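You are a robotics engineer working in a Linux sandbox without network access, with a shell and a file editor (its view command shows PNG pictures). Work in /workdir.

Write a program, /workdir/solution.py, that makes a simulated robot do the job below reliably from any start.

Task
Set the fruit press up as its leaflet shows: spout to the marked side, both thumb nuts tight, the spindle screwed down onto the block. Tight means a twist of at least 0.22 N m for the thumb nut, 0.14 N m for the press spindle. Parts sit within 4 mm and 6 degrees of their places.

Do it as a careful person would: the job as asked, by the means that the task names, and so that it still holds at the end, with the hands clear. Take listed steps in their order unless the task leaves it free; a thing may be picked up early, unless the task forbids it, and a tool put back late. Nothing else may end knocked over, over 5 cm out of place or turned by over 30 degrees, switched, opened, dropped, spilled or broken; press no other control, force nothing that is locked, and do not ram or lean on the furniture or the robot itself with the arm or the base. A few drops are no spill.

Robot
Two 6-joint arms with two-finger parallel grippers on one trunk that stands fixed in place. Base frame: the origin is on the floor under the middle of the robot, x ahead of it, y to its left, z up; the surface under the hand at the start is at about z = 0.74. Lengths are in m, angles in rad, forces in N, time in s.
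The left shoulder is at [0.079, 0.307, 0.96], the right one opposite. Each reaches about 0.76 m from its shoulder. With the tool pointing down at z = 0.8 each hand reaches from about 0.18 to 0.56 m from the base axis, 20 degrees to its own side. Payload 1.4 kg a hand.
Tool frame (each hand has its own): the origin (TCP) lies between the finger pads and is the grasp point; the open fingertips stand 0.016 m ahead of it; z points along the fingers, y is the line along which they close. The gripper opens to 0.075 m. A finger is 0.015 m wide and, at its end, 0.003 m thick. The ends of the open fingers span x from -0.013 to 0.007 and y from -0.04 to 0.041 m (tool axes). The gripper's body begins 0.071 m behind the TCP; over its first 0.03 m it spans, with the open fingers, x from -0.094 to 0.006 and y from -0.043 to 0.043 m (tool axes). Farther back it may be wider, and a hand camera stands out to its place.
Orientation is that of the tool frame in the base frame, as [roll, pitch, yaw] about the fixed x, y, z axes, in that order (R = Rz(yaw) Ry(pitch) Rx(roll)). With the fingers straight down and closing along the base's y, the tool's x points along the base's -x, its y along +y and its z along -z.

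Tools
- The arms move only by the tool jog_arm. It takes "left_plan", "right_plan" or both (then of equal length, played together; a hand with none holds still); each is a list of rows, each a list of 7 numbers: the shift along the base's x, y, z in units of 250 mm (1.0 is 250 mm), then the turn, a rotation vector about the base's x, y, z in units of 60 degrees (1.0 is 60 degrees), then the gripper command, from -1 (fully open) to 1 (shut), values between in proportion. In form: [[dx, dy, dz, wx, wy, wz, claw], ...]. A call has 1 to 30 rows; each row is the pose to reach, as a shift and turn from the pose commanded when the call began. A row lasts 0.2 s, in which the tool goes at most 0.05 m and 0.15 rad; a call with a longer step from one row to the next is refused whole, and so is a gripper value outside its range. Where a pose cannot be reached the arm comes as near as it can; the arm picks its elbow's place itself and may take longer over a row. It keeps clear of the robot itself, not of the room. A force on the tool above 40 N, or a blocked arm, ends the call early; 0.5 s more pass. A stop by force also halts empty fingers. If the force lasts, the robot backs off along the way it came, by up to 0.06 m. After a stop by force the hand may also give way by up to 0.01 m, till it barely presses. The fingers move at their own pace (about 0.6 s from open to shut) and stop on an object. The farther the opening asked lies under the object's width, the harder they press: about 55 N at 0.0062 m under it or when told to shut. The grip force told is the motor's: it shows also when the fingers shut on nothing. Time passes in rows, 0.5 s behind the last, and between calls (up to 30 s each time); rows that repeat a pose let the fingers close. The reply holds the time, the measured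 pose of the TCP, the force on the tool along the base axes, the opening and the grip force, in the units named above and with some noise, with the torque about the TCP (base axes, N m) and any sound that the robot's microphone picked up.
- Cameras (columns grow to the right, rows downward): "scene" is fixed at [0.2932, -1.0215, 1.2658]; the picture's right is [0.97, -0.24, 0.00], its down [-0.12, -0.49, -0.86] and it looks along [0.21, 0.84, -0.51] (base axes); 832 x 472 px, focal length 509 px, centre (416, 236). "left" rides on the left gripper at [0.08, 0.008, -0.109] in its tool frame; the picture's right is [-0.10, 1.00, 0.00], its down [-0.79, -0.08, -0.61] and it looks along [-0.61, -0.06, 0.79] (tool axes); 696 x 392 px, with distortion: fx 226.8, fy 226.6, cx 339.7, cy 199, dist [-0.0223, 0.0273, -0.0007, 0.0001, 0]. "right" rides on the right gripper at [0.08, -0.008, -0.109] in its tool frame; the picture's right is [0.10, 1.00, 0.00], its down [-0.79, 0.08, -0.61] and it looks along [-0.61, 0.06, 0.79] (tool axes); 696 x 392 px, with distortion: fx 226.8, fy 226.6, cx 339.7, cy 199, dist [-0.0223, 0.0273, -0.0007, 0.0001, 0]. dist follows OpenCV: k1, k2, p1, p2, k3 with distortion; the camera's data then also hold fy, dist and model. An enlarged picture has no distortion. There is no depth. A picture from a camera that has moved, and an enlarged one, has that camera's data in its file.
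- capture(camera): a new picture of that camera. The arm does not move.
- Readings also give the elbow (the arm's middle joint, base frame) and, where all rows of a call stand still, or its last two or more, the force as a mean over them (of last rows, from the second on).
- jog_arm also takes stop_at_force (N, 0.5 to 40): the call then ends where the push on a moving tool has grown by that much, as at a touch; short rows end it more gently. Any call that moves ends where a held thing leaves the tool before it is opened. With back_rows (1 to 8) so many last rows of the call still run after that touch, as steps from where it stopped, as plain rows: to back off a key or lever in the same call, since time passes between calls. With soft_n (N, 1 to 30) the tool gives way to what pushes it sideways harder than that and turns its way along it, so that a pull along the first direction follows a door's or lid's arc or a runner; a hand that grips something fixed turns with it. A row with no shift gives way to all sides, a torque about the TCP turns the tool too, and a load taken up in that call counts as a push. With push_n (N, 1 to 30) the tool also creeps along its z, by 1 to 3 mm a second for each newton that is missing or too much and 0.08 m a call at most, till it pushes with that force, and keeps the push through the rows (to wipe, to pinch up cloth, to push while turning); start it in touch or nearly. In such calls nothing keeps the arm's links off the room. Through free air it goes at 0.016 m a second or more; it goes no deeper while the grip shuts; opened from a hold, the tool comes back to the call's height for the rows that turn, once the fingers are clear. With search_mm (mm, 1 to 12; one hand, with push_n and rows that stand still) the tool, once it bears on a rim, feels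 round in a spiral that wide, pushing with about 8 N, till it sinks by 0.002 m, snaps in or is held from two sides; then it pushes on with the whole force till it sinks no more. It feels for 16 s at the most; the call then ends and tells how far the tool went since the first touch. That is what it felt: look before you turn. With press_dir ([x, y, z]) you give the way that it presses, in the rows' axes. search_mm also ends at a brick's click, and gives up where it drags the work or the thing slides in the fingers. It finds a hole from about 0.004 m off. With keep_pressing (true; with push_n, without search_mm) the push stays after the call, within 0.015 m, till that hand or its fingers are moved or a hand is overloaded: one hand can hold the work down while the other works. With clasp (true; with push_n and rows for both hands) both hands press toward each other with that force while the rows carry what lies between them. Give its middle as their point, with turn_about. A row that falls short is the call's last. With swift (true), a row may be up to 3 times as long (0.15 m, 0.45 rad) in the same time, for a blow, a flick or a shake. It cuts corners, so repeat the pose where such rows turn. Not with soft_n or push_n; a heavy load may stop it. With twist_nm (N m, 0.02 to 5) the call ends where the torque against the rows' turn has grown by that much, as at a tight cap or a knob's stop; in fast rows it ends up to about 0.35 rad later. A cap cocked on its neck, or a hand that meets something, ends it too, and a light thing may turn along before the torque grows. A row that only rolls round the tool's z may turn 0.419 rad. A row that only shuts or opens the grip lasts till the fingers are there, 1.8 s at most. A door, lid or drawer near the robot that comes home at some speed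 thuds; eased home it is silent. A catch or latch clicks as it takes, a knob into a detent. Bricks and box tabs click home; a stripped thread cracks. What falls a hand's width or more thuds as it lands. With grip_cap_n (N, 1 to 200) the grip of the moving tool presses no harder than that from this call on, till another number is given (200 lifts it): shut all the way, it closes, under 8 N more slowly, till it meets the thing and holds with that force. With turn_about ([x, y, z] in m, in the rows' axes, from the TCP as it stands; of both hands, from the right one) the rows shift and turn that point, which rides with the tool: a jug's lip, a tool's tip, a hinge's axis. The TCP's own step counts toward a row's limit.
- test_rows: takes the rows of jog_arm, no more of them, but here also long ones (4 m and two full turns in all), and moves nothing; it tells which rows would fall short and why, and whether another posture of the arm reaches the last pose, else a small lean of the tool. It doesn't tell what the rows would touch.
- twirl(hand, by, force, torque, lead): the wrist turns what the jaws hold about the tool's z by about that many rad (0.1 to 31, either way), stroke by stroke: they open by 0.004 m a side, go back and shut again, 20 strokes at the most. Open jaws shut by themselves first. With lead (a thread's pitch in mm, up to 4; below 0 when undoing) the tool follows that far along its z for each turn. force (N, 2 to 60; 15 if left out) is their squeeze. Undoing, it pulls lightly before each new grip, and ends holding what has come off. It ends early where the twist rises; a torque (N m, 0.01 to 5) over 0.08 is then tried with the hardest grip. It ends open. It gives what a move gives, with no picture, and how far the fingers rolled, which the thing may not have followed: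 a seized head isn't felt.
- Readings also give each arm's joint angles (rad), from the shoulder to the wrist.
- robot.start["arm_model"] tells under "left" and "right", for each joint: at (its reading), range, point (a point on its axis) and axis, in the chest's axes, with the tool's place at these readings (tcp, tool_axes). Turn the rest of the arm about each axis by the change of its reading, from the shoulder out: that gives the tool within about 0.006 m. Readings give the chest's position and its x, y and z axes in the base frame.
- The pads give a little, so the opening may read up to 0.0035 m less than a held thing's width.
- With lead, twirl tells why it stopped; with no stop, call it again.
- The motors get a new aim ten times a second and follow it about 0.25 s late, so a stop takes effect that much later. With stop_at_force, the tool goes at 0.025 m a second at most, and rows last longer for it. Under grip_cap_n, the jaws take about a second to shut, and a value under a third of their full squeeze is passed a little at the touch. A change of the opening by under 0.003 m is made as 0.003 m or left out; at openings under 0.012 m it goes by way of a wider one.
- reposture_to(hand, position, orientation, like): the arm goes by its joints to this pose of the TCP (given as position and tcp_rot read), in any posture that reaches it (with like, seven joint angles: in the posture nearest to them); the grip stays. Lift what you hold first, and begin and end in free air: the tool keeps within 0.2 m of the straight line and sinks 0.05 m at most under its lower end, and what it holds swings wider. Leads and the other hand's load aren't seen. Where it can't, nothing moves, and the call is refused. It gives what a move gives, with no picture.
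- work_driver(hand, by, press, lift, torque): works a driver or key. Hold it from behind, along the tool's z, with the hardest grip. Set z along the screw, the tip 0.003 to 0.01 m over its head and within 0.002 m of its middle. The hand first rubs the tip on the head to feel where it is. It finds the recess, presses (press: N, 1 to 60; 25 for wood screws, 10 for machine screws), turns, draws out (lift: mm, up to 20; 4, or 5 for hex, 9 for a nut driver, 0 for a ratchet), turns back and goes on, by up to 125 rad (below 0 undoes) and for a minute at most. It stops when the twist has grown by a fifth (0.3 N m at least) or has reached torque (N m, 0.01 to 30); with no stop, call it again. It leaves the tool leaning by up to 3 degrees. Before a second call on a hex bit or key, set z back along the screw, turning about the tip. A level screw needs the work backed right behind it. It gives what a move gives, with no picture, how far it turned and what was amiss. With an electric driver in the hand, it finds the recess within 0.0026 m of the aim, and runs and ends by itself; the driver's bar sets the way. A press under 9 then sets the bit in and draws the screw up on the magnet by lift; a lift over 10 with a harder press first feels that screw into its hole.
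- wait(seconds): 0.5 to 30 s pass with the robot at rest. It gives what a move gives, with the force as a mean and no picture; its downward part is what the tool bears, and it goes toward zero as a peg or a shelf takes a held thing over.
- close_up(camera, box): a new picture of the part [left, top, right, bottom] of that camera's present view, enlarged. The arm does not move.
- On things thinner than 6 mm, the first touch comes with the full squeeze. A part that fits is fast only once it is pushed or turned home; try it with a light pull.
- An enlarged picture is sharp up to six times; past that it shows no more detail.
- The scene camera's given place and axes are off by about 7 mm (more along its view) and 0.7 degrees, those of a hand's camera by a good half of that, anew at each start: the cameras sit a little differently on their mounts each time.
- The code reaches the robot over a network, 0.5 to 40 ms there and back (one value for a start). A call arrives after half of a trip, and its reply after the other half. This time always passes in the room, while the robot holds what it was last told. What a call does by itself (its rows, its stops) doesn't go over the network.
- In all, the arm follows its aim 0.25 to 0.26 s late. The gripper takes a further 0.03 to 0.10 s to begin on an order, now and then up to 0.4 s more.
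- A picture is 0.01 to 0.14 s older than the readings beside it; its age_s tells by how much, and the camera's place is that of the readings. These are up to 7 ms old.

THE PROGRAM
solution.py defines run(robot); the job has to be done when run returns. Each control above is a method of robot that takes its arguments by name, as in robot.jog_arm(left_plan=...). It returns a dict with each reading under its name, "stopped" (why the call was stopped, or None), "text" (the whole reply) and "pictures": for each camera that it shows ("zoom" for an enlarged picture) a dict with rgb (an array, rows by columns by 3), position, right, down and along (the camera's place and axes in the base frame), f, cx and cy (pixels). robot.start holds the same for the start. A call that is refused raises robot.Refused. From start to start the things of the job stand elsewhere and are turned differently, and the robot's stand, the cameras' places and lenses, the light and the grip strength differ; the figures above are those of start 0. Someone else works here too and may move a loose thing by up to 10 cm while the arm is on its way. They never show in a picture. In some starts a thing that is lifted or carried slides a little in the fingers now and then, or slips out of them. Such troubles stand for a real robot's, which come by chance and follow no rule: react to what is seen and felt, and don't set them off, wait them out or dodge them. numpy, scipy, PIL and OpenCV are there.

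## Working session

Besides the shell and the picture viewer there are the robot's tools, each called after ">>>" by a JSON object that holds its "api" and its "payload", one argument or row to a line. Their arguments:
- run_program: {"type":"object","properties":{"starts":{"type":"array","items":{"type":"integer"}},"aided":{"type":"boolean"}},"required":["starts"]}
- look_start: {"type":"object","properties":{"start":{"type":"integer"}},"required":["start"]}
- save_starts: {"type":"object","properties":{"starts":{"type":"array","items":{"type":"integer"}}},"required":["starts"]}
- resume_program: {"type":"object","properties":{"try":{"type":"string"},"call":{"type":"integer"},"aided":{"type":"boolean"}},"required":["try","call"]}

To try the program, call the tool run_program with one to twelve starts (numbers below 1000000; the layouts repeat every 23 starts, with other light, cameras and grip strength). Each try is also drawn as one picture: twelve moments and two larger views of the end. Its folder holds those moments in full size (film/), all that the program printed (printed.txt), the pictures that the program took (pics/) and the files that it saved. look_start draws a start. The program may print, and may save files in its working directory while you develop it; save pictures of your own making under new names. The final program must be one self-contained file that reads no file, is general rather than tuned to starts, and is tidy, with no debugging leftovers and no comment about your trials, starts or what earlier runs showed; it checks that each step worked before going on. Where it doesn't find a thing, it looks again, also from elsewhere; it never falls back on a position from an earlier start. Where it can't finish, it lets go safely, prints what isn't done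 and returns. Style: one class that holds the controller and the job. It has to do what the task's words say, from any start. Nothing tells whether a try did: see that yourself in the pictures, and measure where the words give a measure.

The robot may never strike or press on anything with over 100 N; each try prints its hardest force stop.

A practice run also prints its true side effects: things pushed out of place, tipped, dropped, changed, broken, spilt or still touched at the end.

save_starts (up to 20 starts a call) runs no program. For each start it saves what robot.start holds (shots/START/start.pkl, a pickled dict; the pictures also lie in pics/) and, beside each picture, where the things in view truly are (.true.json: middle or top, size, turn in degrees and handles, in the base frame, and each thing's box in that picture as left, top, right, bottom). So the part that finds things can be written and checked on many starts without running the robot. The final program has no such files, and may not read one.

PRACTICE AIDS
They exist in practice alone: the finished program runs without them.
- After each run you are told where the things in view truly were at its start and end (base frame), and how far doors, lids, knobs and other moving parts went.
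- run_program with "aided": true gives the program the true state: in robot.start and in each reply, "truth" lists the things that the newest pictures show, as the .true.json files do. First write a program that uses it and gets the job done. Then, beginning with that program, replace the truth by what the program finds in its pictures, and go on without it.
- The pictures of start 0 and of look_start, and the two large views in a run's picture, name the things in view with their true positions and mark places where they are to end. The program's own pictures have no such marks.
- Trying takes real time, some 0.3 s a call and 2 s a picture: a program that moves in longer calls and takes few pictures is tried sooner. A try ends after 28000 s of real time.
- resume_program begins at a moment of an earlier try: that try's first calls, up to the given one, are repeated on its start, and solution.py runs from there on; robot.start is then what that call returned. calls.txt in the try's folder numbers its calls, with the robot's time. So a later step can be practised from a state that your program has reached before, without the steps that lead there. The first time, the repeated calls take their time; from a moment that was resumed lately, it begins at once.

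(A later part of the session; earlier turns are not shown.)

```bash
cd /workdir; cat src/a_geometry* src/b_parts* src/c_arm*
```

```text
"""Sets the fruit press up: pan, basket, plate, block, beam, thumb nuts, spindle.

The hand cameras find each part by matching its outline. The press frame serves as the
reference that corrects the arms' readings. One hand works while the other one watches.
Poses are 4 x 4 matrices in the base frame; a part's origin is the middle of its foot.
"""
import cv2
import numpy as np
from numpy.linalg import inv, norm
from scipy.optimize import least_squares
from scipy.sparse import csr_matrix
from scipy.sparse.csgraph import dijkstra
from scipy.spatial import ConvexHull
from scipy.spatial.transform import Rotation

PI = np.pi
EYE = np.eye(4)
TABLE_Z = 0.74
SIDE = {"left": 1, "right": -1}
OTHER = {"left": "right", "right": "left"}


# Poses. All of these also take stacks of poses.

def shift(x=0.0, y=0.0, z=0.0):
    offsets = np.stack(np.broadcast_arrays(x, y, z), -1)
    pose = np.zeros(offsets.shape[:-1] + (4, 4)) + EYE
    pose[..., :3, 3] = offsets
    return pose


def turn(axis, angle):
    i, j = {"x": (1, 2), "y": (2, 0), "z": (0, 1)}[axis]
    pose = np.zeros(np.shape(angle) + (4, 4)) + EYE
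    pose[..., i, i] = pose[..., j, j] = np.cos(angle)
    pose[..., j, i] = np.sin(angle)
    pose[..., i, j] = -np.sin(angle)
    return pose


def rigid(rotation, position):
    pose = shift(*np.moveaxis(np.asarray(position, float), -1, 0))
    pose[..., :3, :3] = rotation
    return pose


def apply(pose, points):
    return np.atleast_2d(points) @ np.swapaxes(pose[..., :3, :3], -1, -2) + pose[..., None, :3, 3]


def nudge(pose, delta):
    """The pose shifted by delta[:3] and turned about its own origin by delta[3:]."""
    spin = Rotation.from_rotvec(delta[..., 3:]).as_matrix()
    return rigid(spin @ pose[..., :3, :3], pose[..., :3, 3] + delta[..., :3])


def gap(start, end):
    """The nudge that leads from start to end."""
    spin = end[..., :3, :3] @ np.swapaxes(start[..., :3, :3], -1, -2)
    return np.concatenate([(end - start)[..., :3, 3], Rotation.from_matrix(spin).as_rotvec()], -1)


def blend(start, end, count):
    return nudge(start, np.linspace(0, 1, count)[:, None] * gap(start, end))


def yaw_of(pose):
    return np.arctan2(pose[1, 0], pose[0, 0])


def heading_of(tool):
    """The bearing toward which a tool with level jaws faces."""
    return np.arctan2(tool[1, 1], tool[0, 1]) - PI / 2


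def lean_of(pose):
    return np.arccos(np.clip(pose[2, 2], -1, 1))


def wrap(angle, period=2 * PI):
    return (angle + period / 2) % period - period / 2


def unit(vectors):
    return vectors / (norm(vectors, axis=-1, keepdims=True) + 1e-12)


def carried(covariance, lever):
    """The covariance of a pose, told for a point at this lever from its origin."""
    jacobian = np.eye(6)
    jacobian[:3, 3:] = np.cross(np.eye(3), lever).T
    return jacobian @ covariance @ jacobian.T


def spread(across, up, lean, yaw):
    return np.diag(np.square([across, across, up, lean, lean, yaw]))


# Shapes: edges that a camera can match, and solids that block a hand or a view.

def ring(radius, z, count, place=EYE, arc=(0, 2 * PI), lobes=0.0):
    angles = arc[0] + (arc[1] - arc[0]) * (np.arange(count)[:, None] + [0.5, 0.501]) / count
    radii = radius + lobes * np.cos(8 * angles)
    pairs = apply(place, np.stack([radii * np.cos(angles), radii * np.sin(angles), 0 * angles + z], -1))
    return [("edge", pairs[:, 0], unit(pairs[:, 1] - pairs[:, 0]))]


def line(start, end, count, place=EYE):
    start, end = apply(place, [start, end])
    points = start + (np.arange(count)[:, None] + 0.5) / count * (end - start)
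    return [("edge", points, np.tile(unit(end - start), (count, 1)))]


def tube(radius, low, high, count=0, place=EYE, bore=-1.0):
    """A cylinder along z, with count points on each of its two outlines."""
    return [("tube", inv(place), radius, low, high, bore, count)]


def hull(corners):
    corners = np.array(corners, float)
    mesh = ConvexHull(corners)
    return [("hull", np.unique(mesh.equations.round(7), axis=0), corners[mesh.simplices])]


def box(low, high, counts=None):
    spans = np.array([low, high], float).T
    corners = [(x, y, z) for x in spans[0] for y in spans[1] for z in spans[2]]
    parts = hull(corners)
    for axis, count in enumerate(counts or ()):
        for corner in corners:
            if count and corner[axis] == low[axis]:
                inset = np.eye(3)[axis] * 0.003
                parts += line(corner + inset, np.where(inset > 0, high, corner) - inset, count)
    return parts


def skin(solid):
    """Balls (x, y, z, radius) that stand for a solid when it is checked for clearance."""
    if solid[0] == "hull":
        weights = np.array([(a, b, 24 - a - b) for a in range(25) for b in range(25 - a)]) / 24
        points = (weights @ solid[2]).reshape(-1, 3)
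        points = points[np.unique((points / 0.014).round(), axis=0, return_index=True)[1]]
        sides = np.linspace(solid[2], np.roll(solid[2], 1, axis=1), 4).reshape(-1, 3)
        points = np.unique(np.vstack([sides, points]).round(5), axis=0)
        return np.c_[points, np.zeros(len(points))]
    _, local, radius, low, high, _, _ = solid
    if high - low > 2.2 * radius:
        heights = np.linspace(low + radius, high - radius, int((high - low) / radius) + 1)
        return np.c_[apply(inv(local), np.outer(heights, [0, 0, 1])), 0 * heights + radius]
    heights = np.linspace(low, high, int((high - low) / 0.03) + 2)
    points = np.vstack([ring(radius, z, int(radius * 450) + 4, inv(local))[0][1] for z in heights])
    return np.c_[points, np.zeros(len(points))]


def shape(parts, pad=0.0):
    edges = [part for part in parts if part[0] == "edge"] or [("edge", np.zeros((0, 3)), np.zeros((0, 3)))]
    solids = [part for part in parts if part[0] != "edge"]
    points = np.vstack([edge[1] for edge in edges])
    balls = np.vstack([skin(solid) for solid in solids]) + [0, 0, 0, pad] if solids else np.c_[points, 0 * points[:, 0]]
    middle = (balls[:, :3].min(0) + balls[:, :3].max(0)) / 2
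    return dict(points=points, tangents=np.vstack([edge[2] for edge in edges]), solids=solids, balls=balls,
                middle=middle, radius=(norm(balls[:, :3] - middle, axis=1) + balls[:, 3]).max())


def distance(form, points):
    """How far points (in the shape's axes) are from the shape; below zero inside it."""
    result = np.full(len(points), np.inf)
    for solid in form["solids"]:
        if solid[0] == "hull":
            away = (points @ solid[1][:, :3].T + solid[1][:, 3]).max(1)
        else:
            _, local, radius, low, high, bore, _ = solid
            x, y, z = apply(local, points).T
            sides = np.array([np.maximum(np.hypot(x, y) - radius, bore - np.hypot(x, y)),
                              np.maximum(low - z, z - high)])
            away = np.hypot(*np.maximum(sides, 0)) + np.minimum(sides.max(0), 0)
        result = np.minimum(result, away)
    return result


def hidden(form, eye, points, pad):
    """Which points (in the shape's axes) the shape, grown by pad, hides from the eye."""
    result = np.zeros(len(points), bool)
    for solid in form["solids"]:
        if solid[0] == "hull":
            outside = points @ solid[1][:, :3].T + solid[1][:, 3] - pad
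            rate = (eye - points) @ solid[1][:, :3].T + 1e-12
            enter = np.where(rate < 0, -outside / rate, 0).max(1)
            leave = np.where(rate > 0, -outside / rate, 1).min(1)
            result |= np.maximum(enter, 0) < np.minimum(leave, 1)
        else:
            _, local, radius, low, high, bore, _ = solid
            start = apply(local, points)
            ray = apply(local, eye) - start + 1e-12
            ends = np.clip((np.array([[low - pad], [high + pad]]) - start[:, 2]) / ray[:, 2], 0, 1)
            enter, leave = ends.min(0), ends.max(0)
            nearest = -(start[:, :2] * ray[:, :2]).sum(1) / (ray[:, :2] ** 2).sum(1)
            steps = np.array([np.clip(nearest, enter, leave), enter, leave])
            off_axis = norm(start[:, :2] + steps[..., None] * ray[:, :2], axis=2)
            result |= (enter < leave) & (off_axis[0] < radius + pad) & (off_axis[1:].max(0) > bore - pad)
    return result


def contours(form, eye):
    """Points and tangents of the shape's edges, with the outlines of its cylinders for this eye."""
    points, tangents = [form["points"]], [form["tangents"]]
    for solid in form["solids"]:
        if solid[0] == "tube" and solid[6]:
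            _, local, radius, low, high, _, count = solid
            x, y, _ = apply(local, eye)[0]
            angles = np.arctan2(y, x) + np.repeat([-1, 1], count) * np.arccos(radius / max(np.hypot(x, y), radius))
            heights = np.tile(low + (high - low) * (np.arange(count) + 0.5) / count, 2)
            points.append(apply(inv(local), np.c_[radius * np.cos(angles), radius * np.sin(angles), heights]))
            tangents.append(np.tile(local[2, :3], (2 * count, 1)))
    return np.vstack(points), np.vstack(tangents)


# The parts of the press. The frame's x runs through its posts; the spout's side is -y.

POST_X, POST_TOP, STUD_TOP, BASE_TOP = 0.088, 0.155, 0.192, 0.025
BEAM_TOP, BAR_Z = 0.021, 0.0852
PINS = turn("z", np.radians([45, 135, -70, -110])) @ shift(x=0.072)
ACROSS = turn("y", PI / 2)


def frame_shape():
    parts = box((-0.111, -0.079, 0.0044), (0.111, 0.079, 0.024), (30, 24, 0))
    for post in shift(x=np.array([-POST_X, POST_X])):
        parts += (tube(0.0082, BASE_TOP, POST_TOP, 20, post) + ring(0.0082, 0.026, 12, post)
                  + ring(0.0082, POST_TOP, 12, post) + tube(0.0046, POST_TOP, STUD_TOP - 0.001, 10, post)
                  + ring(0.004, STUD_TOP - 0.0005, 8, post))
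    for pin in PINS:
        parts += tube(0.0035, BASE_TOP, BASE_TOP + 0.012, 0, pin)
    return shape(parts)


def pan_shape():
    arc = (0.22 - PI / 2, 1.5 * PI - 0.22)
    parts = (tube(0.066, 0.002, 0.0213, 4, bore=0.063) + tube(0.064, 0, 0.004) + tube(0.04, 0, 0.009)
             + ring(0.066, 0.0213, 70, arc=arc) + ring(0.063, 0.0213, 70, arc=arc) + ring(0.066, 0.0023, 50, arc=arc)
             + ring(0.0427, 0.0044, 30) + ring(0.04, 0.009, 44) + box((-0.013, -0.0974, 0.006), (0.013, -0.065, 0.008)))
    for side in (-1, 1):
        inner, outer = 0.0099 * side, 0.0131 * side
        parts += (box((min(inner, outer), -0.0974, 0.006), (max(inner, outer), -0.065, 0.0193))
                  + line((outer, -0.0974, 0.006), (outer, -0.0974, 0.0193), 6))
        for x, z in ((inner, 0.0193), (outer, 0.0193), (outer, 0.006)):
            parts += line((x, -0.068, z), (x, -0.0964, z), 12)
    return shape(parts)


def basket_shape():
    parts = (tube(0.051, 0, 0.084, bore=0.0442) + tube(0.0442, 0, 0.062)
             + ring(0.051, 0.084, 72) + ring(0.0442, 0.084, 72))
    for low, high in ((0.0092, 0.0202), (0.0573, 0.0666)):
        parts += tube(0.0522, low, high, 4, bore=0.051) + ring(0.0522, low, 50) + ring(0.0522, high, 50)
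    return shape(parts)


def plate_shape():
    return shape(tube(0.0421, 0.001, 0.0103, 3) + tube(0.0407, 0, 0.012) + ring(0.0421, 0.0103, 70)
                 + ring(0.0407, 0.012, 50) + ring(0.0416, 0.0003, 50) + tube(0.0128, 0.012, 0.0258, 6)
                 + tube(0.011, 0.012, 0.028) + ring(0.0128, 0.0126, 24) + ring(0.0128, 0.0258, 24) + ring(0.011, 0.028, 24))


def spindle_shape():
    bar = shift(z=BAR_Z) @ ACROSS
    return shape(tube(0.0044, 0.001, 0.03, 12) + ring(0.0036, 0, 12) + tube(0.0059, 0.03, 0.0747, 20)
                 + ring(0.0059, 0.03, 10) + tube(0.011, 0.0747, 0.094, 8) + ring(0.011, 0.0747, 24)
                 + ring(0.011, 0.094, 24) + tube(0.0066, -0.0281, 0.0281, 30, bar)
                 + ring(0.0066, -0.0281, 16, bar) + ring(0.0066, 0.0281, 16, bar))


def leaflet_shape():
    page = np.array([(-0.21, 0, 0), (0.21, 0, 0), (0.21, 0.13, 0.267), (-0.21, 0.13, 0.267)])
    edges = [line(page[index - 1], page[index], count)[0] for index, count in enumerate((40, 70, 40, 30))]
    return shape(hull([*page, (-0.21, 0.25, 0), (0.21, 0.25, 0)]) + edges)


SHAPES = {
    "frame": frame_shape(),
    "pan": pan_shape(),
    "basket": basket_shape(),
    "plate": plate_shape(),
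    "block": shape(tube(0.0238, 0, 0.0307, 12) + ring(0.024, 0.0307, 50) + ring(0.0237, 0, 50)
                   + ring(0.0238, 0.0158, 30) + ring(0.011, 0.0319, 40) + ring(0.0135, 0, 40)),
    "beam": shape(box((-0.1078, -0.0178, 0), (0.1078, 0.0178, BEAM_TOP), (36, 10, 5))
                  + ring(0.0051, BEAM_TOP, 20, shift(x=-POST_X)) + ring(0.0051, BEAM_TOP, 20, shift(x=POST_X))
                  + ring(0.0142, 0.022, 30) + ring(0.0054, 0.022, 20)),
    "nut": shape(tube(0.0171, 0.008, 0.0218, 10) + tube(0.0103, 0, 0.008, 8) + ring(0.0103, 0, 30)
                 + ring(0.0055, 0.0218, 16) + ring(0.0168, 0.0218, 56, lobes=0.00066)
                 + ring(0.0168, 0.008, 56, lobes=0.00066)),
    "spindle": spindle_shape(),
    "rest": shape(box((-0.075, -0.025, 0), (0.075, 0.025, 0.0414), (40, 14, 12))),
    "leaflet": leaflet_shape(),
}
SPOUT = SHAPES["pan"]["points"][:, 1] < -0.067
SHAPES["spout"] = dict(SHAPES["pan"], points=SHAPES["pan"]["points"][SPOUT], tangents=SHAPES["pan"]["tangents"][SPOUT],
                       solids=[solid[:6] + (0,) if solid[0] == "tube" else solid for solid in SHAPES["pan"]["solids"]])
SHAPES["nut 1"] = SHAPES["nut 2"] = SHAPES["nut"]


def tumbled(radius, height):
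    """The poses of a round part upright, on its side and on its head."""
    return np.array([EYE, shift(z=radius) @ turn("x", PI / 2) @ shift(z=-height / 2), shift(z=height) @ turn("x", PI)])


# The poses in which things rest on the table around the origin, the usual one first.
RESTING = {name: EYE[None] for name in SHAPES}
RESTING["spindle"] = shift(z=0.008) @ turn("x", np.radians([85])) @ shift(z=-0.048)
RESTING["block"] = tumbled(0.0238, 0.0314)
RESTING["nut 1"] = RESTING["nut 2"] = tumbled(0.0165, 0.0218)
# The arm. Joints: base, shoulder, elbow, wrist pitch, wrist swing, roll.

LINKS = (("z", (0.02, 0, 0)), ("y", (0, 0, 0.264)), ("y", (-0.06, 0, 0.245)),
         ("y", (0, 0, 0.074)), ("x", (0, 0, 0)), ("z", (0.044, 0, 0.1663)))
STRAIGHT = np.arctan2(0.06, 0.245)
LOWEST = np.array([-2.5, -1.536, STRAIGHT, -1.536, -1.45, -2.059])
HIGHEST = np.array([2.5, 2.059, 3.054, 1.536, 1.45, 2.059])
# An arm's errors: six zero errors, six sags, the shift and turn of its stand, the turn of its camera.
USUAL_ERRORS = np.array([0] * 6 + [0, 0.03, -0.02, 0.09, 0.07, 0] + [0, 0, 0, 0, -0.015, 0] + [0] * 3)
ERROR_SPREAD = np.array([0.003, 0.015, 0.02, 0.07, 0.04, 0.05, 0.001, 0.015, 0.03, 0.05, 0.07, 0.001,
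                         0.015, 0.007, 0.007, 0.006, 0.009, 0.007, 0.007, 0.007, 0.007])
FULL_GAPE = 0.075
PINCH = np.array([-0.001, 0, 0.009])


def finger(side):
    tip = [(0.006, 0, 0.016), (-0.004, 0, 0.016), (0.006, 0.0035, 0.016), (-0.004, 0.003, 0.016)]
    knee = [(0.007, 0, -0.0145), (-0.034, 0, -0.0145), (0.007, 0.0074, -0.0145), (-0.034, 0.007, -0.0145)]
    root = [(0.007, 0.003, -0.066), (0.007, 0.027, -0.066), (0.007, 0.022, -0.05), (-0.094, 0, -0.066),
            (-0.094, 0.018, -0.066), (-0.094, 0, -0.046), (-0.094, 0.018, -0.046), (-0.045, 0.027, -0.066)]
    return shape(hull(np.multiply(tip + knee, [1, side, 1])) + hull(np.multiply(knee + root, [1, side, 1])))


def fingertips():
    """The outlines of the open fingers as the hand's camera sees them."""
    strokes = [((0.006, 0.0035, 0.015), (0.007, 0.00735, -0.0145), 20),
               ((0.007, 0.00735, -0.0145), (0.007, 0.0133, -0.03), 12),
               ((-0.0025, 0, 0.015), (-0.0209, 0, -0.005), 16),
               ((0.006, 0.0007, 0.016), (0.006, 0.0023, 0.016), 4)]
    return shape([edge for side in (-1, 1) for start, end, count in strokes
                  for edge in line(start, end, count, np.diag([1, side, 1, 1]) @ shift(y=FULL_GAPE / 2))])


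FINGERS = {side: finger(side) for side in (-1, 1)}
FINGERTIPS = fingertips()
ARM_SHAPES = {
    1: shape(tube(0.038, 0.06, 0.29)),
    2: shape(tube(0.035, 0.02, 0.27, place=shift(x=-0.06))),
    3: shape(tube(0.036, -0.04, 0.06) + tube(0.038, -0.115, -0.02, place=shift(z=0.07) @ ACROSS)),
    6: shape(box((-0.094, -0.043, -0.086), (0.006, 0.043, -0.06)) + tube(0.03, -0.2, -0.075, place=shift(x=-0.044))
             + tube(0.018, -0.125, -0.075, place=shift(x=-0.086))
             + tube(0.008, -0.02, 0.065, place=shift(z=-0.116) @ ACROSS), pad=0.004),
}
CAMERA_SHAPE = shape(box((-0.015, -0.014, -0.026), (0.015, 0.014, 0.001)), pad=0.004)
GRIPPER, BARE_ARM, LOAD = slice(3, 6), slice(0, 7), slice(7, None)
TRUNK = shape(box((-0.08, -0.46, 0.8), (0.183, 0.46, 0.868)) + tube(0.035, 0.8, 1.6, place=shift(x=-0.02)))
WALL = shape(box((-3, 0, -3), (3, 3, 3)))


def jaw_bodies(tool, gape):
    return [(form, tool @ shift(y=side * gape / 2)) for side, form in FINGERS.items()]


def camera_mount(hand):
    return turn("z", 0.0976 * SIDE[hand]) @ shift(x=0.0805, z=-0.109) @ turn("y", -0.6588) @ turn("z", PI / 2)


def shoulder(hand):
    return shift(0.06, 0.3 * SIDE[hand], 0.96)


def links(hand, joints):
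    """The frames of the six joints and of the tool."""
    pose, frames = shoulder(hand), []
    for index, (axis, reach) in enumerate(LINKS):
        frames.append(pose @ turn(axis, joints[..., index]))
        pose = frames[-1] @ shift(*reach)
    return frames + [pose]


def solve(hand, tool):
    """The joint angles for a tool pose; the elbow comes out straight where it is out of reach."""
    wrist = apply(tool, -np.array(LINKS[5][1]))[..., 0, :] - shoulder(hand)[:3, 3]
    base = np.arctan2(wrist[..., 1], wrist[..., 0])
    axes = turn("z", -base) @ tool
    pitch = np.arctan2(axes[..., 0, 2], axes[..., 2, 2]) % (2 * PI)
    out = np.hypot(wrist[..., 0], wrist[..., 1]) - 0.02 - 0.074 * np.sin(pitch)
    up = wrist[..., 2] - 0.074 * np.cos(pitch)
    upper, fore = 0.264, np.hypot(0.06, 0.245)
    bend = np.arccos(np.clip((out ** 2 + up ** 2 - upper ** 2 - fore ** 2) / (2 * upper * fore), -1, 1))
    lift = np.arctan2(out, up) - np.arctan2(fore * np.sin(bend), upper + fore * np.cos(bend))
    elbow = bend + STRAIGHT
    return np.stack([base, lift, elbow, pitch - lift - elbow, -np.arcsin(np.clip(axes[..., 1, 2], -1, 1)),
                     np.arctan2(axes[..., 1, 0], axes[..., 1, 1])], -1)


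def slack(joints):
    """How far an arm is from its joints' ends and from being stretched, where it can't be steered."""
    return np.minimum(np.minimum(joints - LOWEST, HIGHEST - joints).min(-1), 0.45 * (joints[..., 2] - STRAIGHT) ** 2)


def levers(frames):
    """The lever of the hand's weight about each joint."""
    weight = apply(frames[5], (0, 0, 0.04))[..., 0, :]
    return np.stack([-np.cross(frame[..., :3, "xyz".index(axis)], weight - frame[..., :3, 3])[..., 2]
                     for frame, (axis, _) in zip(frames, LINKS)], -1)


def pinch(point, heading, tilt):
    """The tool pose that pinches a point, jaws level, the fingers tilted toward the heading."""
    return shift(*point) @ turn("z", heading) @ turn("y", PI - np.asarray(tilt)) @ shift(*-PINCH)


def sagged(hand, joints, errors):
    """By how much the joints stand off their readings: zero errors, and sag under the hand's weight."""
    return errors[:6] + errors[6:12] * levers(links(hand, joints))


def stand(hand, errors):
    return nudge(shoulder(hand), errors[12:18]) @ inv(shoulder(hand))


def true_links(hand, joints, errors):
    """The frames of the joints and of the tool where they truly are at these readings."""
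    return stand(hand, errors) @ np.array(links(hand, joints + sagged(hand, joints, errors)))


def clearance(movers, obstacles, floor=TABLE_Z):
    """The room (up to 0.06) that shapes have among obstacles, for each of their stacked poses."""
    points = np.concatenate([apply(poses, form["balls"][:, :3]) for form, poses in movers], -2)
    radii = np.concatenate([form["balls"][:, 3] for form, _ in movers])
    room = np.minimum(points[..., 2] - floor, 0.06 + radii)
    squares = np.einsum("...i,...i", points, points)
    for form, pose in obstacles:
        middle = apply(pose, form["middle"])[0]
        near = squares - 2 * points @ middle + middle @ middle < (form["radius"] + 0.06 + radii) ** 2
        if near.any():
            room[near] = np.minimum(room[near], distance(form, apply(inv(pose), points[near])))
    return (room - radii).min(-1)


def lazy_path(lengths, passable):
    """The shortest way from node 0 to node 1 whose edges are all passable, or None."""
    checked = set()
    while True:
        total, previous = dijkstra(csr_matrix(lengths), indices=1, return_predecessors=True)
        if np.isinf(total[0]):
            return None
        path = [0]
        while path[-1] != 1:
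            path.append(previous[path[-1]])
        fresh = [edge for edge in zip(path, path[1:]) if edge not in checked]
        barred = [edge for edge in fresh if not passable(*edge)]
        if not barred:
            return path
        checked.update(fresh)
        for a, b in barred:
            lengths[a, b] = lengths[b, a] = 0
```

```bash
cd /workdir; cat src/d_vision* src/e_grips*
```

```text
# Matching a shape's edges to a picture.

def features(rgb):
    """Brightness and two colour differences, on a log scale so that the light matters little."""
    red, green, blue = cv2.split(np.log(cv2.GaussianBlur(rgb.astype(np.float32), (0, 0), 0.8) + 25))
    return np.dstack([(red + green + blue) / 3, 1.5 * (red - green), 1.3 * ((red + green) / 2 - blue)])


def project(picture, points):
    local = apply(inv(picture["pose"]), points)
    return local[..., :2] / np.maximum(local[..., 2:], 1e-3) * picture["f"] + picture["centre"]


def sample(image, pixels):
    return cv2.remap(image, pixels.astype(np.float32), None, cv2.INTER_LINEAR, borderMode=cv2.BORDER_REPLICATE)


def in_view(picture, pixels):
    return ((pixels > 3) & (pixels < np.array(picture["rgb"].shape[1::-1]) - 4)).all(-1)


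def blocked(bodies, eye, points, pad=0.001):
    result = np.zeros(len(points), bool)
    rays = unit(points - eye)
    for form, pose in bodies:
        middle = apply(pose, form["middle"])[0] - eye
        near = np.flatnonzero(middle @ middle - np.maximum(rays @ middle, 0) ** 2 < (form["radius"] + 0.005) ** 2)
        if len(near):
            local = inv(pose)
            result[near] |= hidden(form, apply(local, eye)[0], apply(local, points[near]), pad)
    return result


def outline(picture, form, pose, bodies):
    """The edge points of a shape that the picture shows: places, pixels and normals."""
    eye = picture["pose"][:3, 3]
    points, tangents = contours(form, apply(inv(pose), eye)[0])
    points, tangents = apply(pose, points), tangents @ pose[:3, :3].T
    pixels = project(picture, points)
    seen = in_view(picture, pixels) & (abs((tangents * unit(points - eye)).sum(1)) < 0.985)
    seen[seen] = ~(blocked([(form, pose)], eye, points[seen], -0.0004) | blocked(bodies, eye, points[seen]))
    along = unit(project(picture, points[seen] + 1e-4 * tangents[seen]) - pixels[seen])
    return points[seen], pixels[seen], along[:, ::-1] * [-1, 1]


def crossings(picture, pixels, normals, reach):
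    """Where edges cross each normal within reach (pixels), and how clear they are (0 to 1)."""
    track = pixels[:, None] + np.arange(-reach - 2, reach + 3)[:, None] * normals[:, None]
    sideways = (normals[:, ::-1] * [1.5, -1.5])[:, None]
    profile = sum(sample(picture["features"], track + k * sideways) for k in (-1, 0, 1))
    slope = norm(profile[:, 2:] - profile[:, :-2], axis=2) / 6
    before, here, after = slope[:, :-2], slope[:, 1:-1], slope[:, 2:]
    peak = (here > before) & (here >= after)
    places = np.arange(-reach, reach + 1) + peak * 0.5 * (before - after) / np.minimum(before - 2 * here + after, -1e-9)
    return places, peak * here ** 2 / (here ** 2 + 0.04 ** 2)


def edge_tensor(picture, blur):
    """The direction and clearness of the edges at each pixel."""
    if blur not in picture["tensors"]:
        image = cv2.GaussianBlur(picture["features"], (0, 0), blur)
        across, down = (cv2.Sobel(image, -1, dx, 1 - dx) * max(1, blur) / 8 for dx in (1, 0))
        tensor = np.dstack([(across * across).sum(2), (across * down).sum(2), (down * down).sum(2)])
        total = tensor[..., :1] + tensor[..., 2:]
        picture["tensors"][blur] = tensor / np.sqrt((total + 1e-9) * (total + 0.04 ** 2))
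    return picture["tensors"][blur]


def edge_fits(picture, blur, pixels, normals):
    """How well rows of pixels lie on edges with each row's normal (0 to 1)."""
    tensor = sample(edge_tensor(picture, blur), pixels)
    x, y = normals.T[..., None]
    return np.square(tensor[..., 0] * x * x + 2 * tensor[..., 1] * x * y + tensor[..., 2] * y * y)


def slide(picture, form, pose, bodies, reach):
    """Shifts a pose across the view, by up to reach (m), to where its outline lies on edges best. Also tells how well."""
    points, pixels, normals = outline(picture, form, pose, bodies)
    if len(points) < 12:
        return pose, 0.0
    scale = picture["f"] / apply(inv(picture["pose"]), points)[:, 2].mean()
    stride = max(1.0, reach * scale / 22)
    steps = np.arange(-22, 23) * stride
    steps = np.stack(np.meshgrid(steps, steps), -1).reshape(-1, 2)
    steps = steps[norm(steps, axis=1) <= reach * scale + 1]
    some = slice(None, None, len(points) // 250 + 1)
    fits = edge_fits(picture, 0.35 * round(2 * stride), pixels[some, None] + steps, normals[some]).mean(0)
    best = steps[np.argmax(fits * (1 - 0.1 * (norm(steps, axis=1) / (reach * scale + 1)) ** 2))]
    eye, middle = picture["pose"][:3, 3], points.mean(0)
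    moved = middle + picture["pose"][:3, :2] @ best / scale
    return shift(*(eye + unit(moved - eye) * norm(middle - eye) - middle)) @ pose, fits.max()


def match(pictures, form, guess, doubt, bodies=(), reach=0.0, widths=(9, 6, 4, 3, 2, 2), start=None):
    """Fits a shape's pose to the edges in pictures, given a guess and its covariance.

    Gives the pose, its covariance and the share of its outline that lies on edges.
    """
    pose = guess if start is None else start
    pose = slide(pictures[0], form, pose, bodies, reach)[0] if reach else pose
    prior = inv(doubt)
    for width in widths:
        rows = []
        for picture in pictures:
            points, pixels, normals = outline(picture, form, pose, bodies)
            if len(points):
                local = apply(inv(picture["pose"]), points)
                slope = np.c_[normals, -(normals * local[:, :2]).sum(1) / local[:, 2]] * picture["f"] / local[:, 2:]
                slope = slope @ picture["pose"][:3, :3].T
                rows.append((np.c_[slope, np.cross(points - pose[:3, 3], slope)],
                             *crossings(picture, pixels, normals, width + 2)))
        if sum(len(row[0]) for row in rows) < 20:
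            return guess, doubt, 0.0
        jacobian, places, strengths = (np.vstack(column) for column in zip(*rows))
        step, pull = np.zeros(6), prior @ gap(pose, guess)
        for sigma in width / np.array([2, 2.5, 3]):
            misses = places - (jacobian @ step)[:, None]
            weights = strengths * np.exp(-0.5 * (misses / sigma) ** 2)
            weights /= (weights.sum(1, keepdims=True) + 0.15) * 9 * sigma ** 2
            information = jacobian.T @ (jacobian * weights.sum(1, keepdims=True)) + prior
            step = np.linalg.solve(information, jacobian.T @ (weights * places).sum(1) + pull)
        pose = nudge(pose, step)
    tolerance = np.maximum(1.0, 0.0003 * norm(jacobian[:, :3], axis=1, keepdims=True))
    return pose, inv(information), (strengths * np.exp(-0.5 * (misses / tolerance) ** 2)).max(1).mean()


def seek(picture, form, guess, doubt, bodies, reach, tries=8, enough=0.66):
    """Matches a shape from its guessed pose and, unless that fits well, from poses around it."""
    best = match([picture], form, guess, doubt, bodies, reach)
    for offset in np.random.default_rng(0).multivariate_normal(np.zeros(6), doubt, tries):
        if best[2] < enough:
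            fit = match([picture], form, guess, doubt, bodies, reach, (14, 9, 6, 4, 3, 2, 2), nudge(guess, offset))
            best = max(best, fit, key=lambda each: each[2])
    return best


def recognise(picture, form, guesses, doubt, bodies, reach, finalists=4):
    """Matches a shape from those of many guessed poses whose outlines fit best."""
    slid = [(*slide(picture, form, guess, bodies, reach), guess) for guess in guesses]
    slid = sorted(slid, key=lambda each: each[1])[-finalists:]
    return max((match([picture], form, guess, doubt, bodies, 0, (14, 9, 6, 4, 3, 2, 2), pose) for pose, _, guess in slid),
               key=lambda fit: fit[2])


def by_spout(picture, pan, bodies):
    """The pan's pose turned to where the picture shows its spout, or None if it isn't plain to see."""
    poses, evidence = pan @ turn("z", np.radians(np.arange(0, 360, 2))), []
    for pose in poses:
        _, pixels, normals = outline(picture, SHAPES["spout"], pose, bodies)
        evidence.append((edge_fits(picture, 1.4, pixels[:, None], normals) - 0.3).sum() if len(pixels) else 0)
    return poses[np.argmax(evidence)] if max(evidence) > 11 else None


def make_out(picture, name, guess, doubt, bodies, reach, tries, enough=0.66):
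    """Seeks a part. The pan fits fairly well at any turn and the block at either end, so those are tried apart."""
    fit = seek(picture, SHAPES[name], guess, doubt, bodies, reach, tries, enough)
    turned = by_spout(picture, fit[0], bodies) if name == "pan" and fit[2] > 0.4 else None
    if turned is not None and abs(gap(fit[0], turned)[5]) > 0.04:
        return match([picture], SHAPES[name], turned, doubt, bodies, 0, (4, 3, 2, 2))
    if name == "block":
        flipped = match([picture], SHAPES[name], fit[0] @ RESTING[name][2], doubt, bodies, 0, (4, 3, 2, 2))
        return flipped if flipped[2] > fit[2] + 0.06 else fit
    return fit


def convincing(name, score):
    """Whether a match shows that the part is there. The spindle's shiny thread never matches as well."""
    return score > (0.44 if name == "spindle" else 0.5)


def patches(colours, seen, tone, size):
    """The cells of a map that are the middles of patches of this tone and size; the clearest first."""
    tolerance = np.array([0.2, 0.05, 0.05]) + 0.2 * np.abs(tone)
    likeness = np.exp(-0.5 * np.square((colours - tone) / tolerance).sum(2)) * seen
    contrast = cv2.GaussianBlur(likeness, (0, 0), size) - cv2.GaussianBlur(likeness, (0, 0), 2 * size)
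    peaks = (contrast > 0.02) & seen & (contrast == cv2.dilate(contrast, np.ones((int(size) * 2 + 1,) * 2)))
    return sorted(zip(*np.nonzero(peaks)), key=lambda cell: -contrast[cell])


def lettering(picture, frame):
    """How much brighter the middle of the frame's near face is than its ends."""
    x, z = np.meshgrid(np.linspace(-0.07, 0.07, 141), np.linspace(0.009, 0.018, 10))
    face = sample(picture["features"], project(picture, apply(frame, np.stack([x, 0 * x - 0.079, z], -1))))[..., 0]
    return (face[:, 42:99].mean(1) - np.median(np.c_[face[:, :35], face[:, -35:]], axis=1)).max()


# What things look like: their tone against the table's wood, the point in the middle of that patch,
# its size, and the turn after which they look the same. Big things come first, as they hide the small ones.

RED, BLACK = (-0.6, 1.08, 0.37), (-1.0, -0.13, -0.27)
LOOKS = {
    "frame": (RED, (0, 0, 0.02), 0.05, PI),
    "leaflet": ((0.25, -0.13, -0.28), (0, 0.02, 0.04), 0.08, PI),
    "basket": ((-0.38, 0.18, 0.33), (0, 0, 0.045), 0.035, 0),
    "pan": ((-0.17, -0.19, -0.32), (0, 0, 0.01), 0.035, 2 * PI),
    "beam": (RED, (0, 0, 0.015), 0.05, PI),
    "plate": ((0.05, 0.08, 0.26), (0, 0, 0.012), 0.025, 0),
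    "block": ((-0.25, 0.24, 0.4), (0, 0, 0.016), 0.018, 0),
    "rest": ((0.1, 0.04, 0.22), (0, 0, 0.028), 0.035, PI),
    "nut 1": (BLACK, (0, 0, 0.014), 0.011, PI / 4),
    "nut 2": (BLACK, (0, 0, 0.014), 0.011, PI / 4),
    "spindle": (BLACK, (0, 0, BAR_Z), 0.014, 2 * PI),
}
CELL, TALLEST = 0.005, 0.085
LIKELY, SURE = 0.53, 0.63
TABLE_MAP = np.stack(np.meshgrid(np.arange(-0.7, 0.7, CELL), np.arange(-0.36, 0.45, CELL), 0.0), -1)[:, :, 0]
LOOKOUTS = [(0, -0.5, 1.7), (-0.35, 0, 1.35), (0, 0.3, 1.0), (0.5, 0, 1.6), (-0.35, 0, 1.6), (-0.7, -0.5, 1.7), (0.9, -0.5, 1.7)]


def standing(name, point, rest):
    """The poses, one for each turn, in which a thing rests with the middle of its patch at a point."""
    _, anchor, _, period = LOOKS[name]
    period = period if abs(rest[2, 2]) > 0.5 else 2 * PI
    count = int(period * SHAPES[name]["radius"] / 0.008) + 1
    yaws = np.arctan2(point[1], point[0]) - PI / 2 + period * (np.arange(count) / count - 0.5)
    return shift(*point) @ turn("z", yaws) @ shift(*-apply(rest, anchor)[0]) @ rest


def shown(picture, form, pose, bodies):
    """The share of a shape's outline that lies in the picture and isn't hidden by other bodies."""
    whole = dict(picture, centre=np.array(picture["rgb"].shape[1::-1]) / 2, f=1.0)
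    return len(outline(picture, form, pose, bodies)[0]) / max(len(outline(whole, form, pose, [])[0]), 1)
# How the parts are gripped and where they go.

TILTS = np.radians([-30, -20, -10, 0, 10, 20, 30, 40, 45, 50])
ANY_WAY = turn("z", np.arange(24) * PI / 12)
FINE_WAYS = turn("z", np.arange(96) * PI / 48)
EITHER_WAY = turn("z", np.array([0, PI]))
ONE_WAY = EYE[None]
RUN_UP, LIFT, HOVER = 0.05, 0.035, 0.015
ROUGH, DETOUR = 1.5, 3.5
EXITS = unit(np.array([(0, 0, 1), (0, -0.6, 0.8), (0, -0.9, 0.4), (0, -1, 0)]))[:, None] * np.arange(9)[:, None] * 0.02


def grips(poses, width, penalty=0.0):
    """Tool poses in a part's axes, each with the width between the jaws and a cost."""
    return [(pose, width, penalty) for pose in poses]


def wall_grips(radius, z, bearings, width):
    return [grip for bearing in np.radians(bearings) for side in (-1, 1)
            for grip in grips(turn("z", bearing) @ pinch((radius, 0, z), side * PI / 2, TILTS[2:]), width)]


def beam_grips():
    """Level grips across the beam, and grips that lean outward to fetch it from afar."""
    level = [grip for x in (-0.06, -0.045, -0.03, -0.015, 0, 0.02, 0.04)
             for grip in grips(pinch((x, 0, 0.012), 0, TILTS), 0.036, 300 * x * x)]
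    leaning = [grip for x in (-0.06, -0.03, 0, 0.03, 0.06) for lean in np.radians([-12, -7, 7, 12])
               for grip in grips(shift(x, 0, 0.008 + 0.03 * abs(lean)) @ turn("x", lean) @ pinch((0, 0, 0), 0, TILTS[1:8:2]),
                                 0.036, ROUGH + 8 * abs(lean) + 300 * x * x)]
    return level + leaning


def towing_grips():
    """Skewed grips that reach farthest out across the beam. They only serve to draw it along the table."""
    poses = np.array([shift(x) @ turn("z", side * skew) @ turn("x", side * lean) @ pinch((0, 0, 0), 0, tilt)
                      for x in (-0.03, 0, 0.03, 0.06) for side in (-1, 1) for skew in np.radians([15, 22, 29, 36])
                      for lean in np.radians([0, 7, 13]) for tilt in TILTS[-4:]])
    poses = shift(z=0.003 - clearance(jaw_bodies(poses, FULL_GAPE), [], 0)) @ poses
    rooms = clearance(jaw_bodies(poses, FULL_GAPE), [(SHAPES["beam"], EYE)], -1)
    return [(pose, FULL_GAPE, 0.015 / room + 8 * abs(pose[2, 1]) + 200 * pose[0, 3] ** 2)
            for pose, room in zip(poses, rooms) if room > 0.003]


def spindle_grips():
    """Grips on the shank, and grips on the handle to fetch it from afar."""
    tilts = np.radians([-105, -90, -75, -60, -50, -40, 60, 70, 80, 90, 100, 110, 120, 130, 140])
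    shank = shift(z=0.047) @ turn("z", np.radians([[75], [90], [105]])) @ pinch((0, 0, 0), 0, tilts)
    handle = [grip for way in (0, PI) for x in (-0.021, 0.021) for skew in (-0.4, 0, 0.4)
              for grip in grips(shift(z=BAR_Z) @ turn("x", -PI / 2) @ turn("z", way) @ shift(x, 0, 0.003) @ turn("z", skew)
                                @ pinch((0, 0, 0), 0, TILTS[4:]), 0.013, ROUGH + 4 * abs(skew))]
    shank = shank.reshape(-1, 4, 4)
    return grips(shank, 0.012) + grips(shank @ shift(z=-0.002), 0.012, 0.8) + handle


def righting_grips(z, width):
    """Steep grips that take a tumbled round part a quarter turn toward upright."""
    slants = np.radians([40, 45, 50])
    return (grips(pinch((0, 0, z), 0, np.r_[-slants, slants]), width, ROUGH)
            + grips(pinch((0, 0, z), 0, np.r_[PI - slants, PI + slants]), width, 3 * DETOUR))


def handling(name, choices, turns, on, at, depth):
    """How a part is handled: its grips, the turns that leave it alike, what it sits on, where, and how deep in."""
    poses, widths, penalties = (np.array(column) for column in zip(*choices))
    return dict(name=name, grips=poses, widths=widths, penalties=penalties, gape=min(widths.max() + 0.02, FULL_GAPE),
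                turns=turns, seatings=ANY_WAY if name == "spindle" else turns, on=on, at=at, depth=depth, spare=1.0)


def squeezed(name, pose):
    """A part's pose in the tool's axes once the flat jaws have turned it to fit them."""
    by_handle = name == "spindle" and apply(inv(pose), PINCH)[0, 2] > 0.07
    for axis in (0, 2) if name == "beam" else (0,) if by_handle else (2,):
        spin = -np.arcsin(pose[1, axis]) * unit(np.cross(pose[:3, axis], (0, 1, 0)))
        pose = nudge(shift(*PINCH), np.r_[0, 0, 0, spin]) @ shift(*-PINCH) @ pose
    return pose


BLOCK_GRIPS = grips(pinch((0, 0, 0.02), 0, TILTS), 0.048) + righting_grips(0.016, 0.048)
NUT_GRIPS = grips(pinch((0, 0, 0.0155), 0, TILTS), 0.033) + righting_grips(0.0145, 0.033)
PARTS = {part["name"]: part for part in (
    handling("pan", wall_grips(0.0645, 0.0145, range(-60, 241, 15), 0.003), ONE_WAY, "frame", shift(z=0.026), 0.011),
    handling("basket", wall_grips(0.0476, 0.076, [0], 0.007), ANY_WAY, "pan", shift(z=0.03), 0.018),
    handling("plate", grips(pinch((0, 0, 0.0235), 0, TILTS), 0.025), ANY_WAY, "basket", shift(z=0.092), 0.023),
    handling("block", BLOCK_GRIPS, ANY_WAY, "plate", shift(z=0.104), 0.016),
    handling("beam", beam_grips(), EITHER_WAY, "frame", shift(z=0.156), 0.034),
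    handling("nut 1", NUT_GRIPS, ANY_WAY, "frame", shift(-POST_X, 0, 0.186), 0.006),
    handling("nut 2", NUT_GRIPS, ANY_WAY, "frame", shift(POST_X, 0, 0.186), 0.006),
    handling("spindle", spindle_grips(), EITHER_WAY, "beam", shift(z=0.148), 0.03),
)}
TOWING = handling("beam", towing_grips(), EITHER_WAY, "frame", EYE, 0)
NUT_THREAD = dict(grip=0.017, deeper=0.004, ahead=0.01, travel=0.0087, pitch=0.0015, gape=0.053, twist=0.42,
                  step=0.055, steps=23, spans=(15, 18, 22, 26, 30))
SPINDLE_THREAD = dict(grip=BAR_Z, deeper=0.008, ahead=0, travel=0.012, pitch=0.003, gape=FULL_GAPE, twist=0.32,
                      step=0.028, steps=18, spans=(21,))
THREADS = {"nut 1": NUT_THREAD, "nut 2": NUT_THREAD, "spindle": SPINDLE_THREAD}


def turning_grip(name, point, heading, tilt):
    """The tool pose for turning a part, set so that the slanted fingers reach as far past its axis as before it."""
    thread = THREADS[name]
    ahead = shift(x=thread["ahead"] * (np.asarray(tilt) - 0.5))
    return shift(*point) @ turn("z", heading) @ ahead @ pinch((0, 0, 0), 0, tilt) @ shift(z=thread["deeper"])
```

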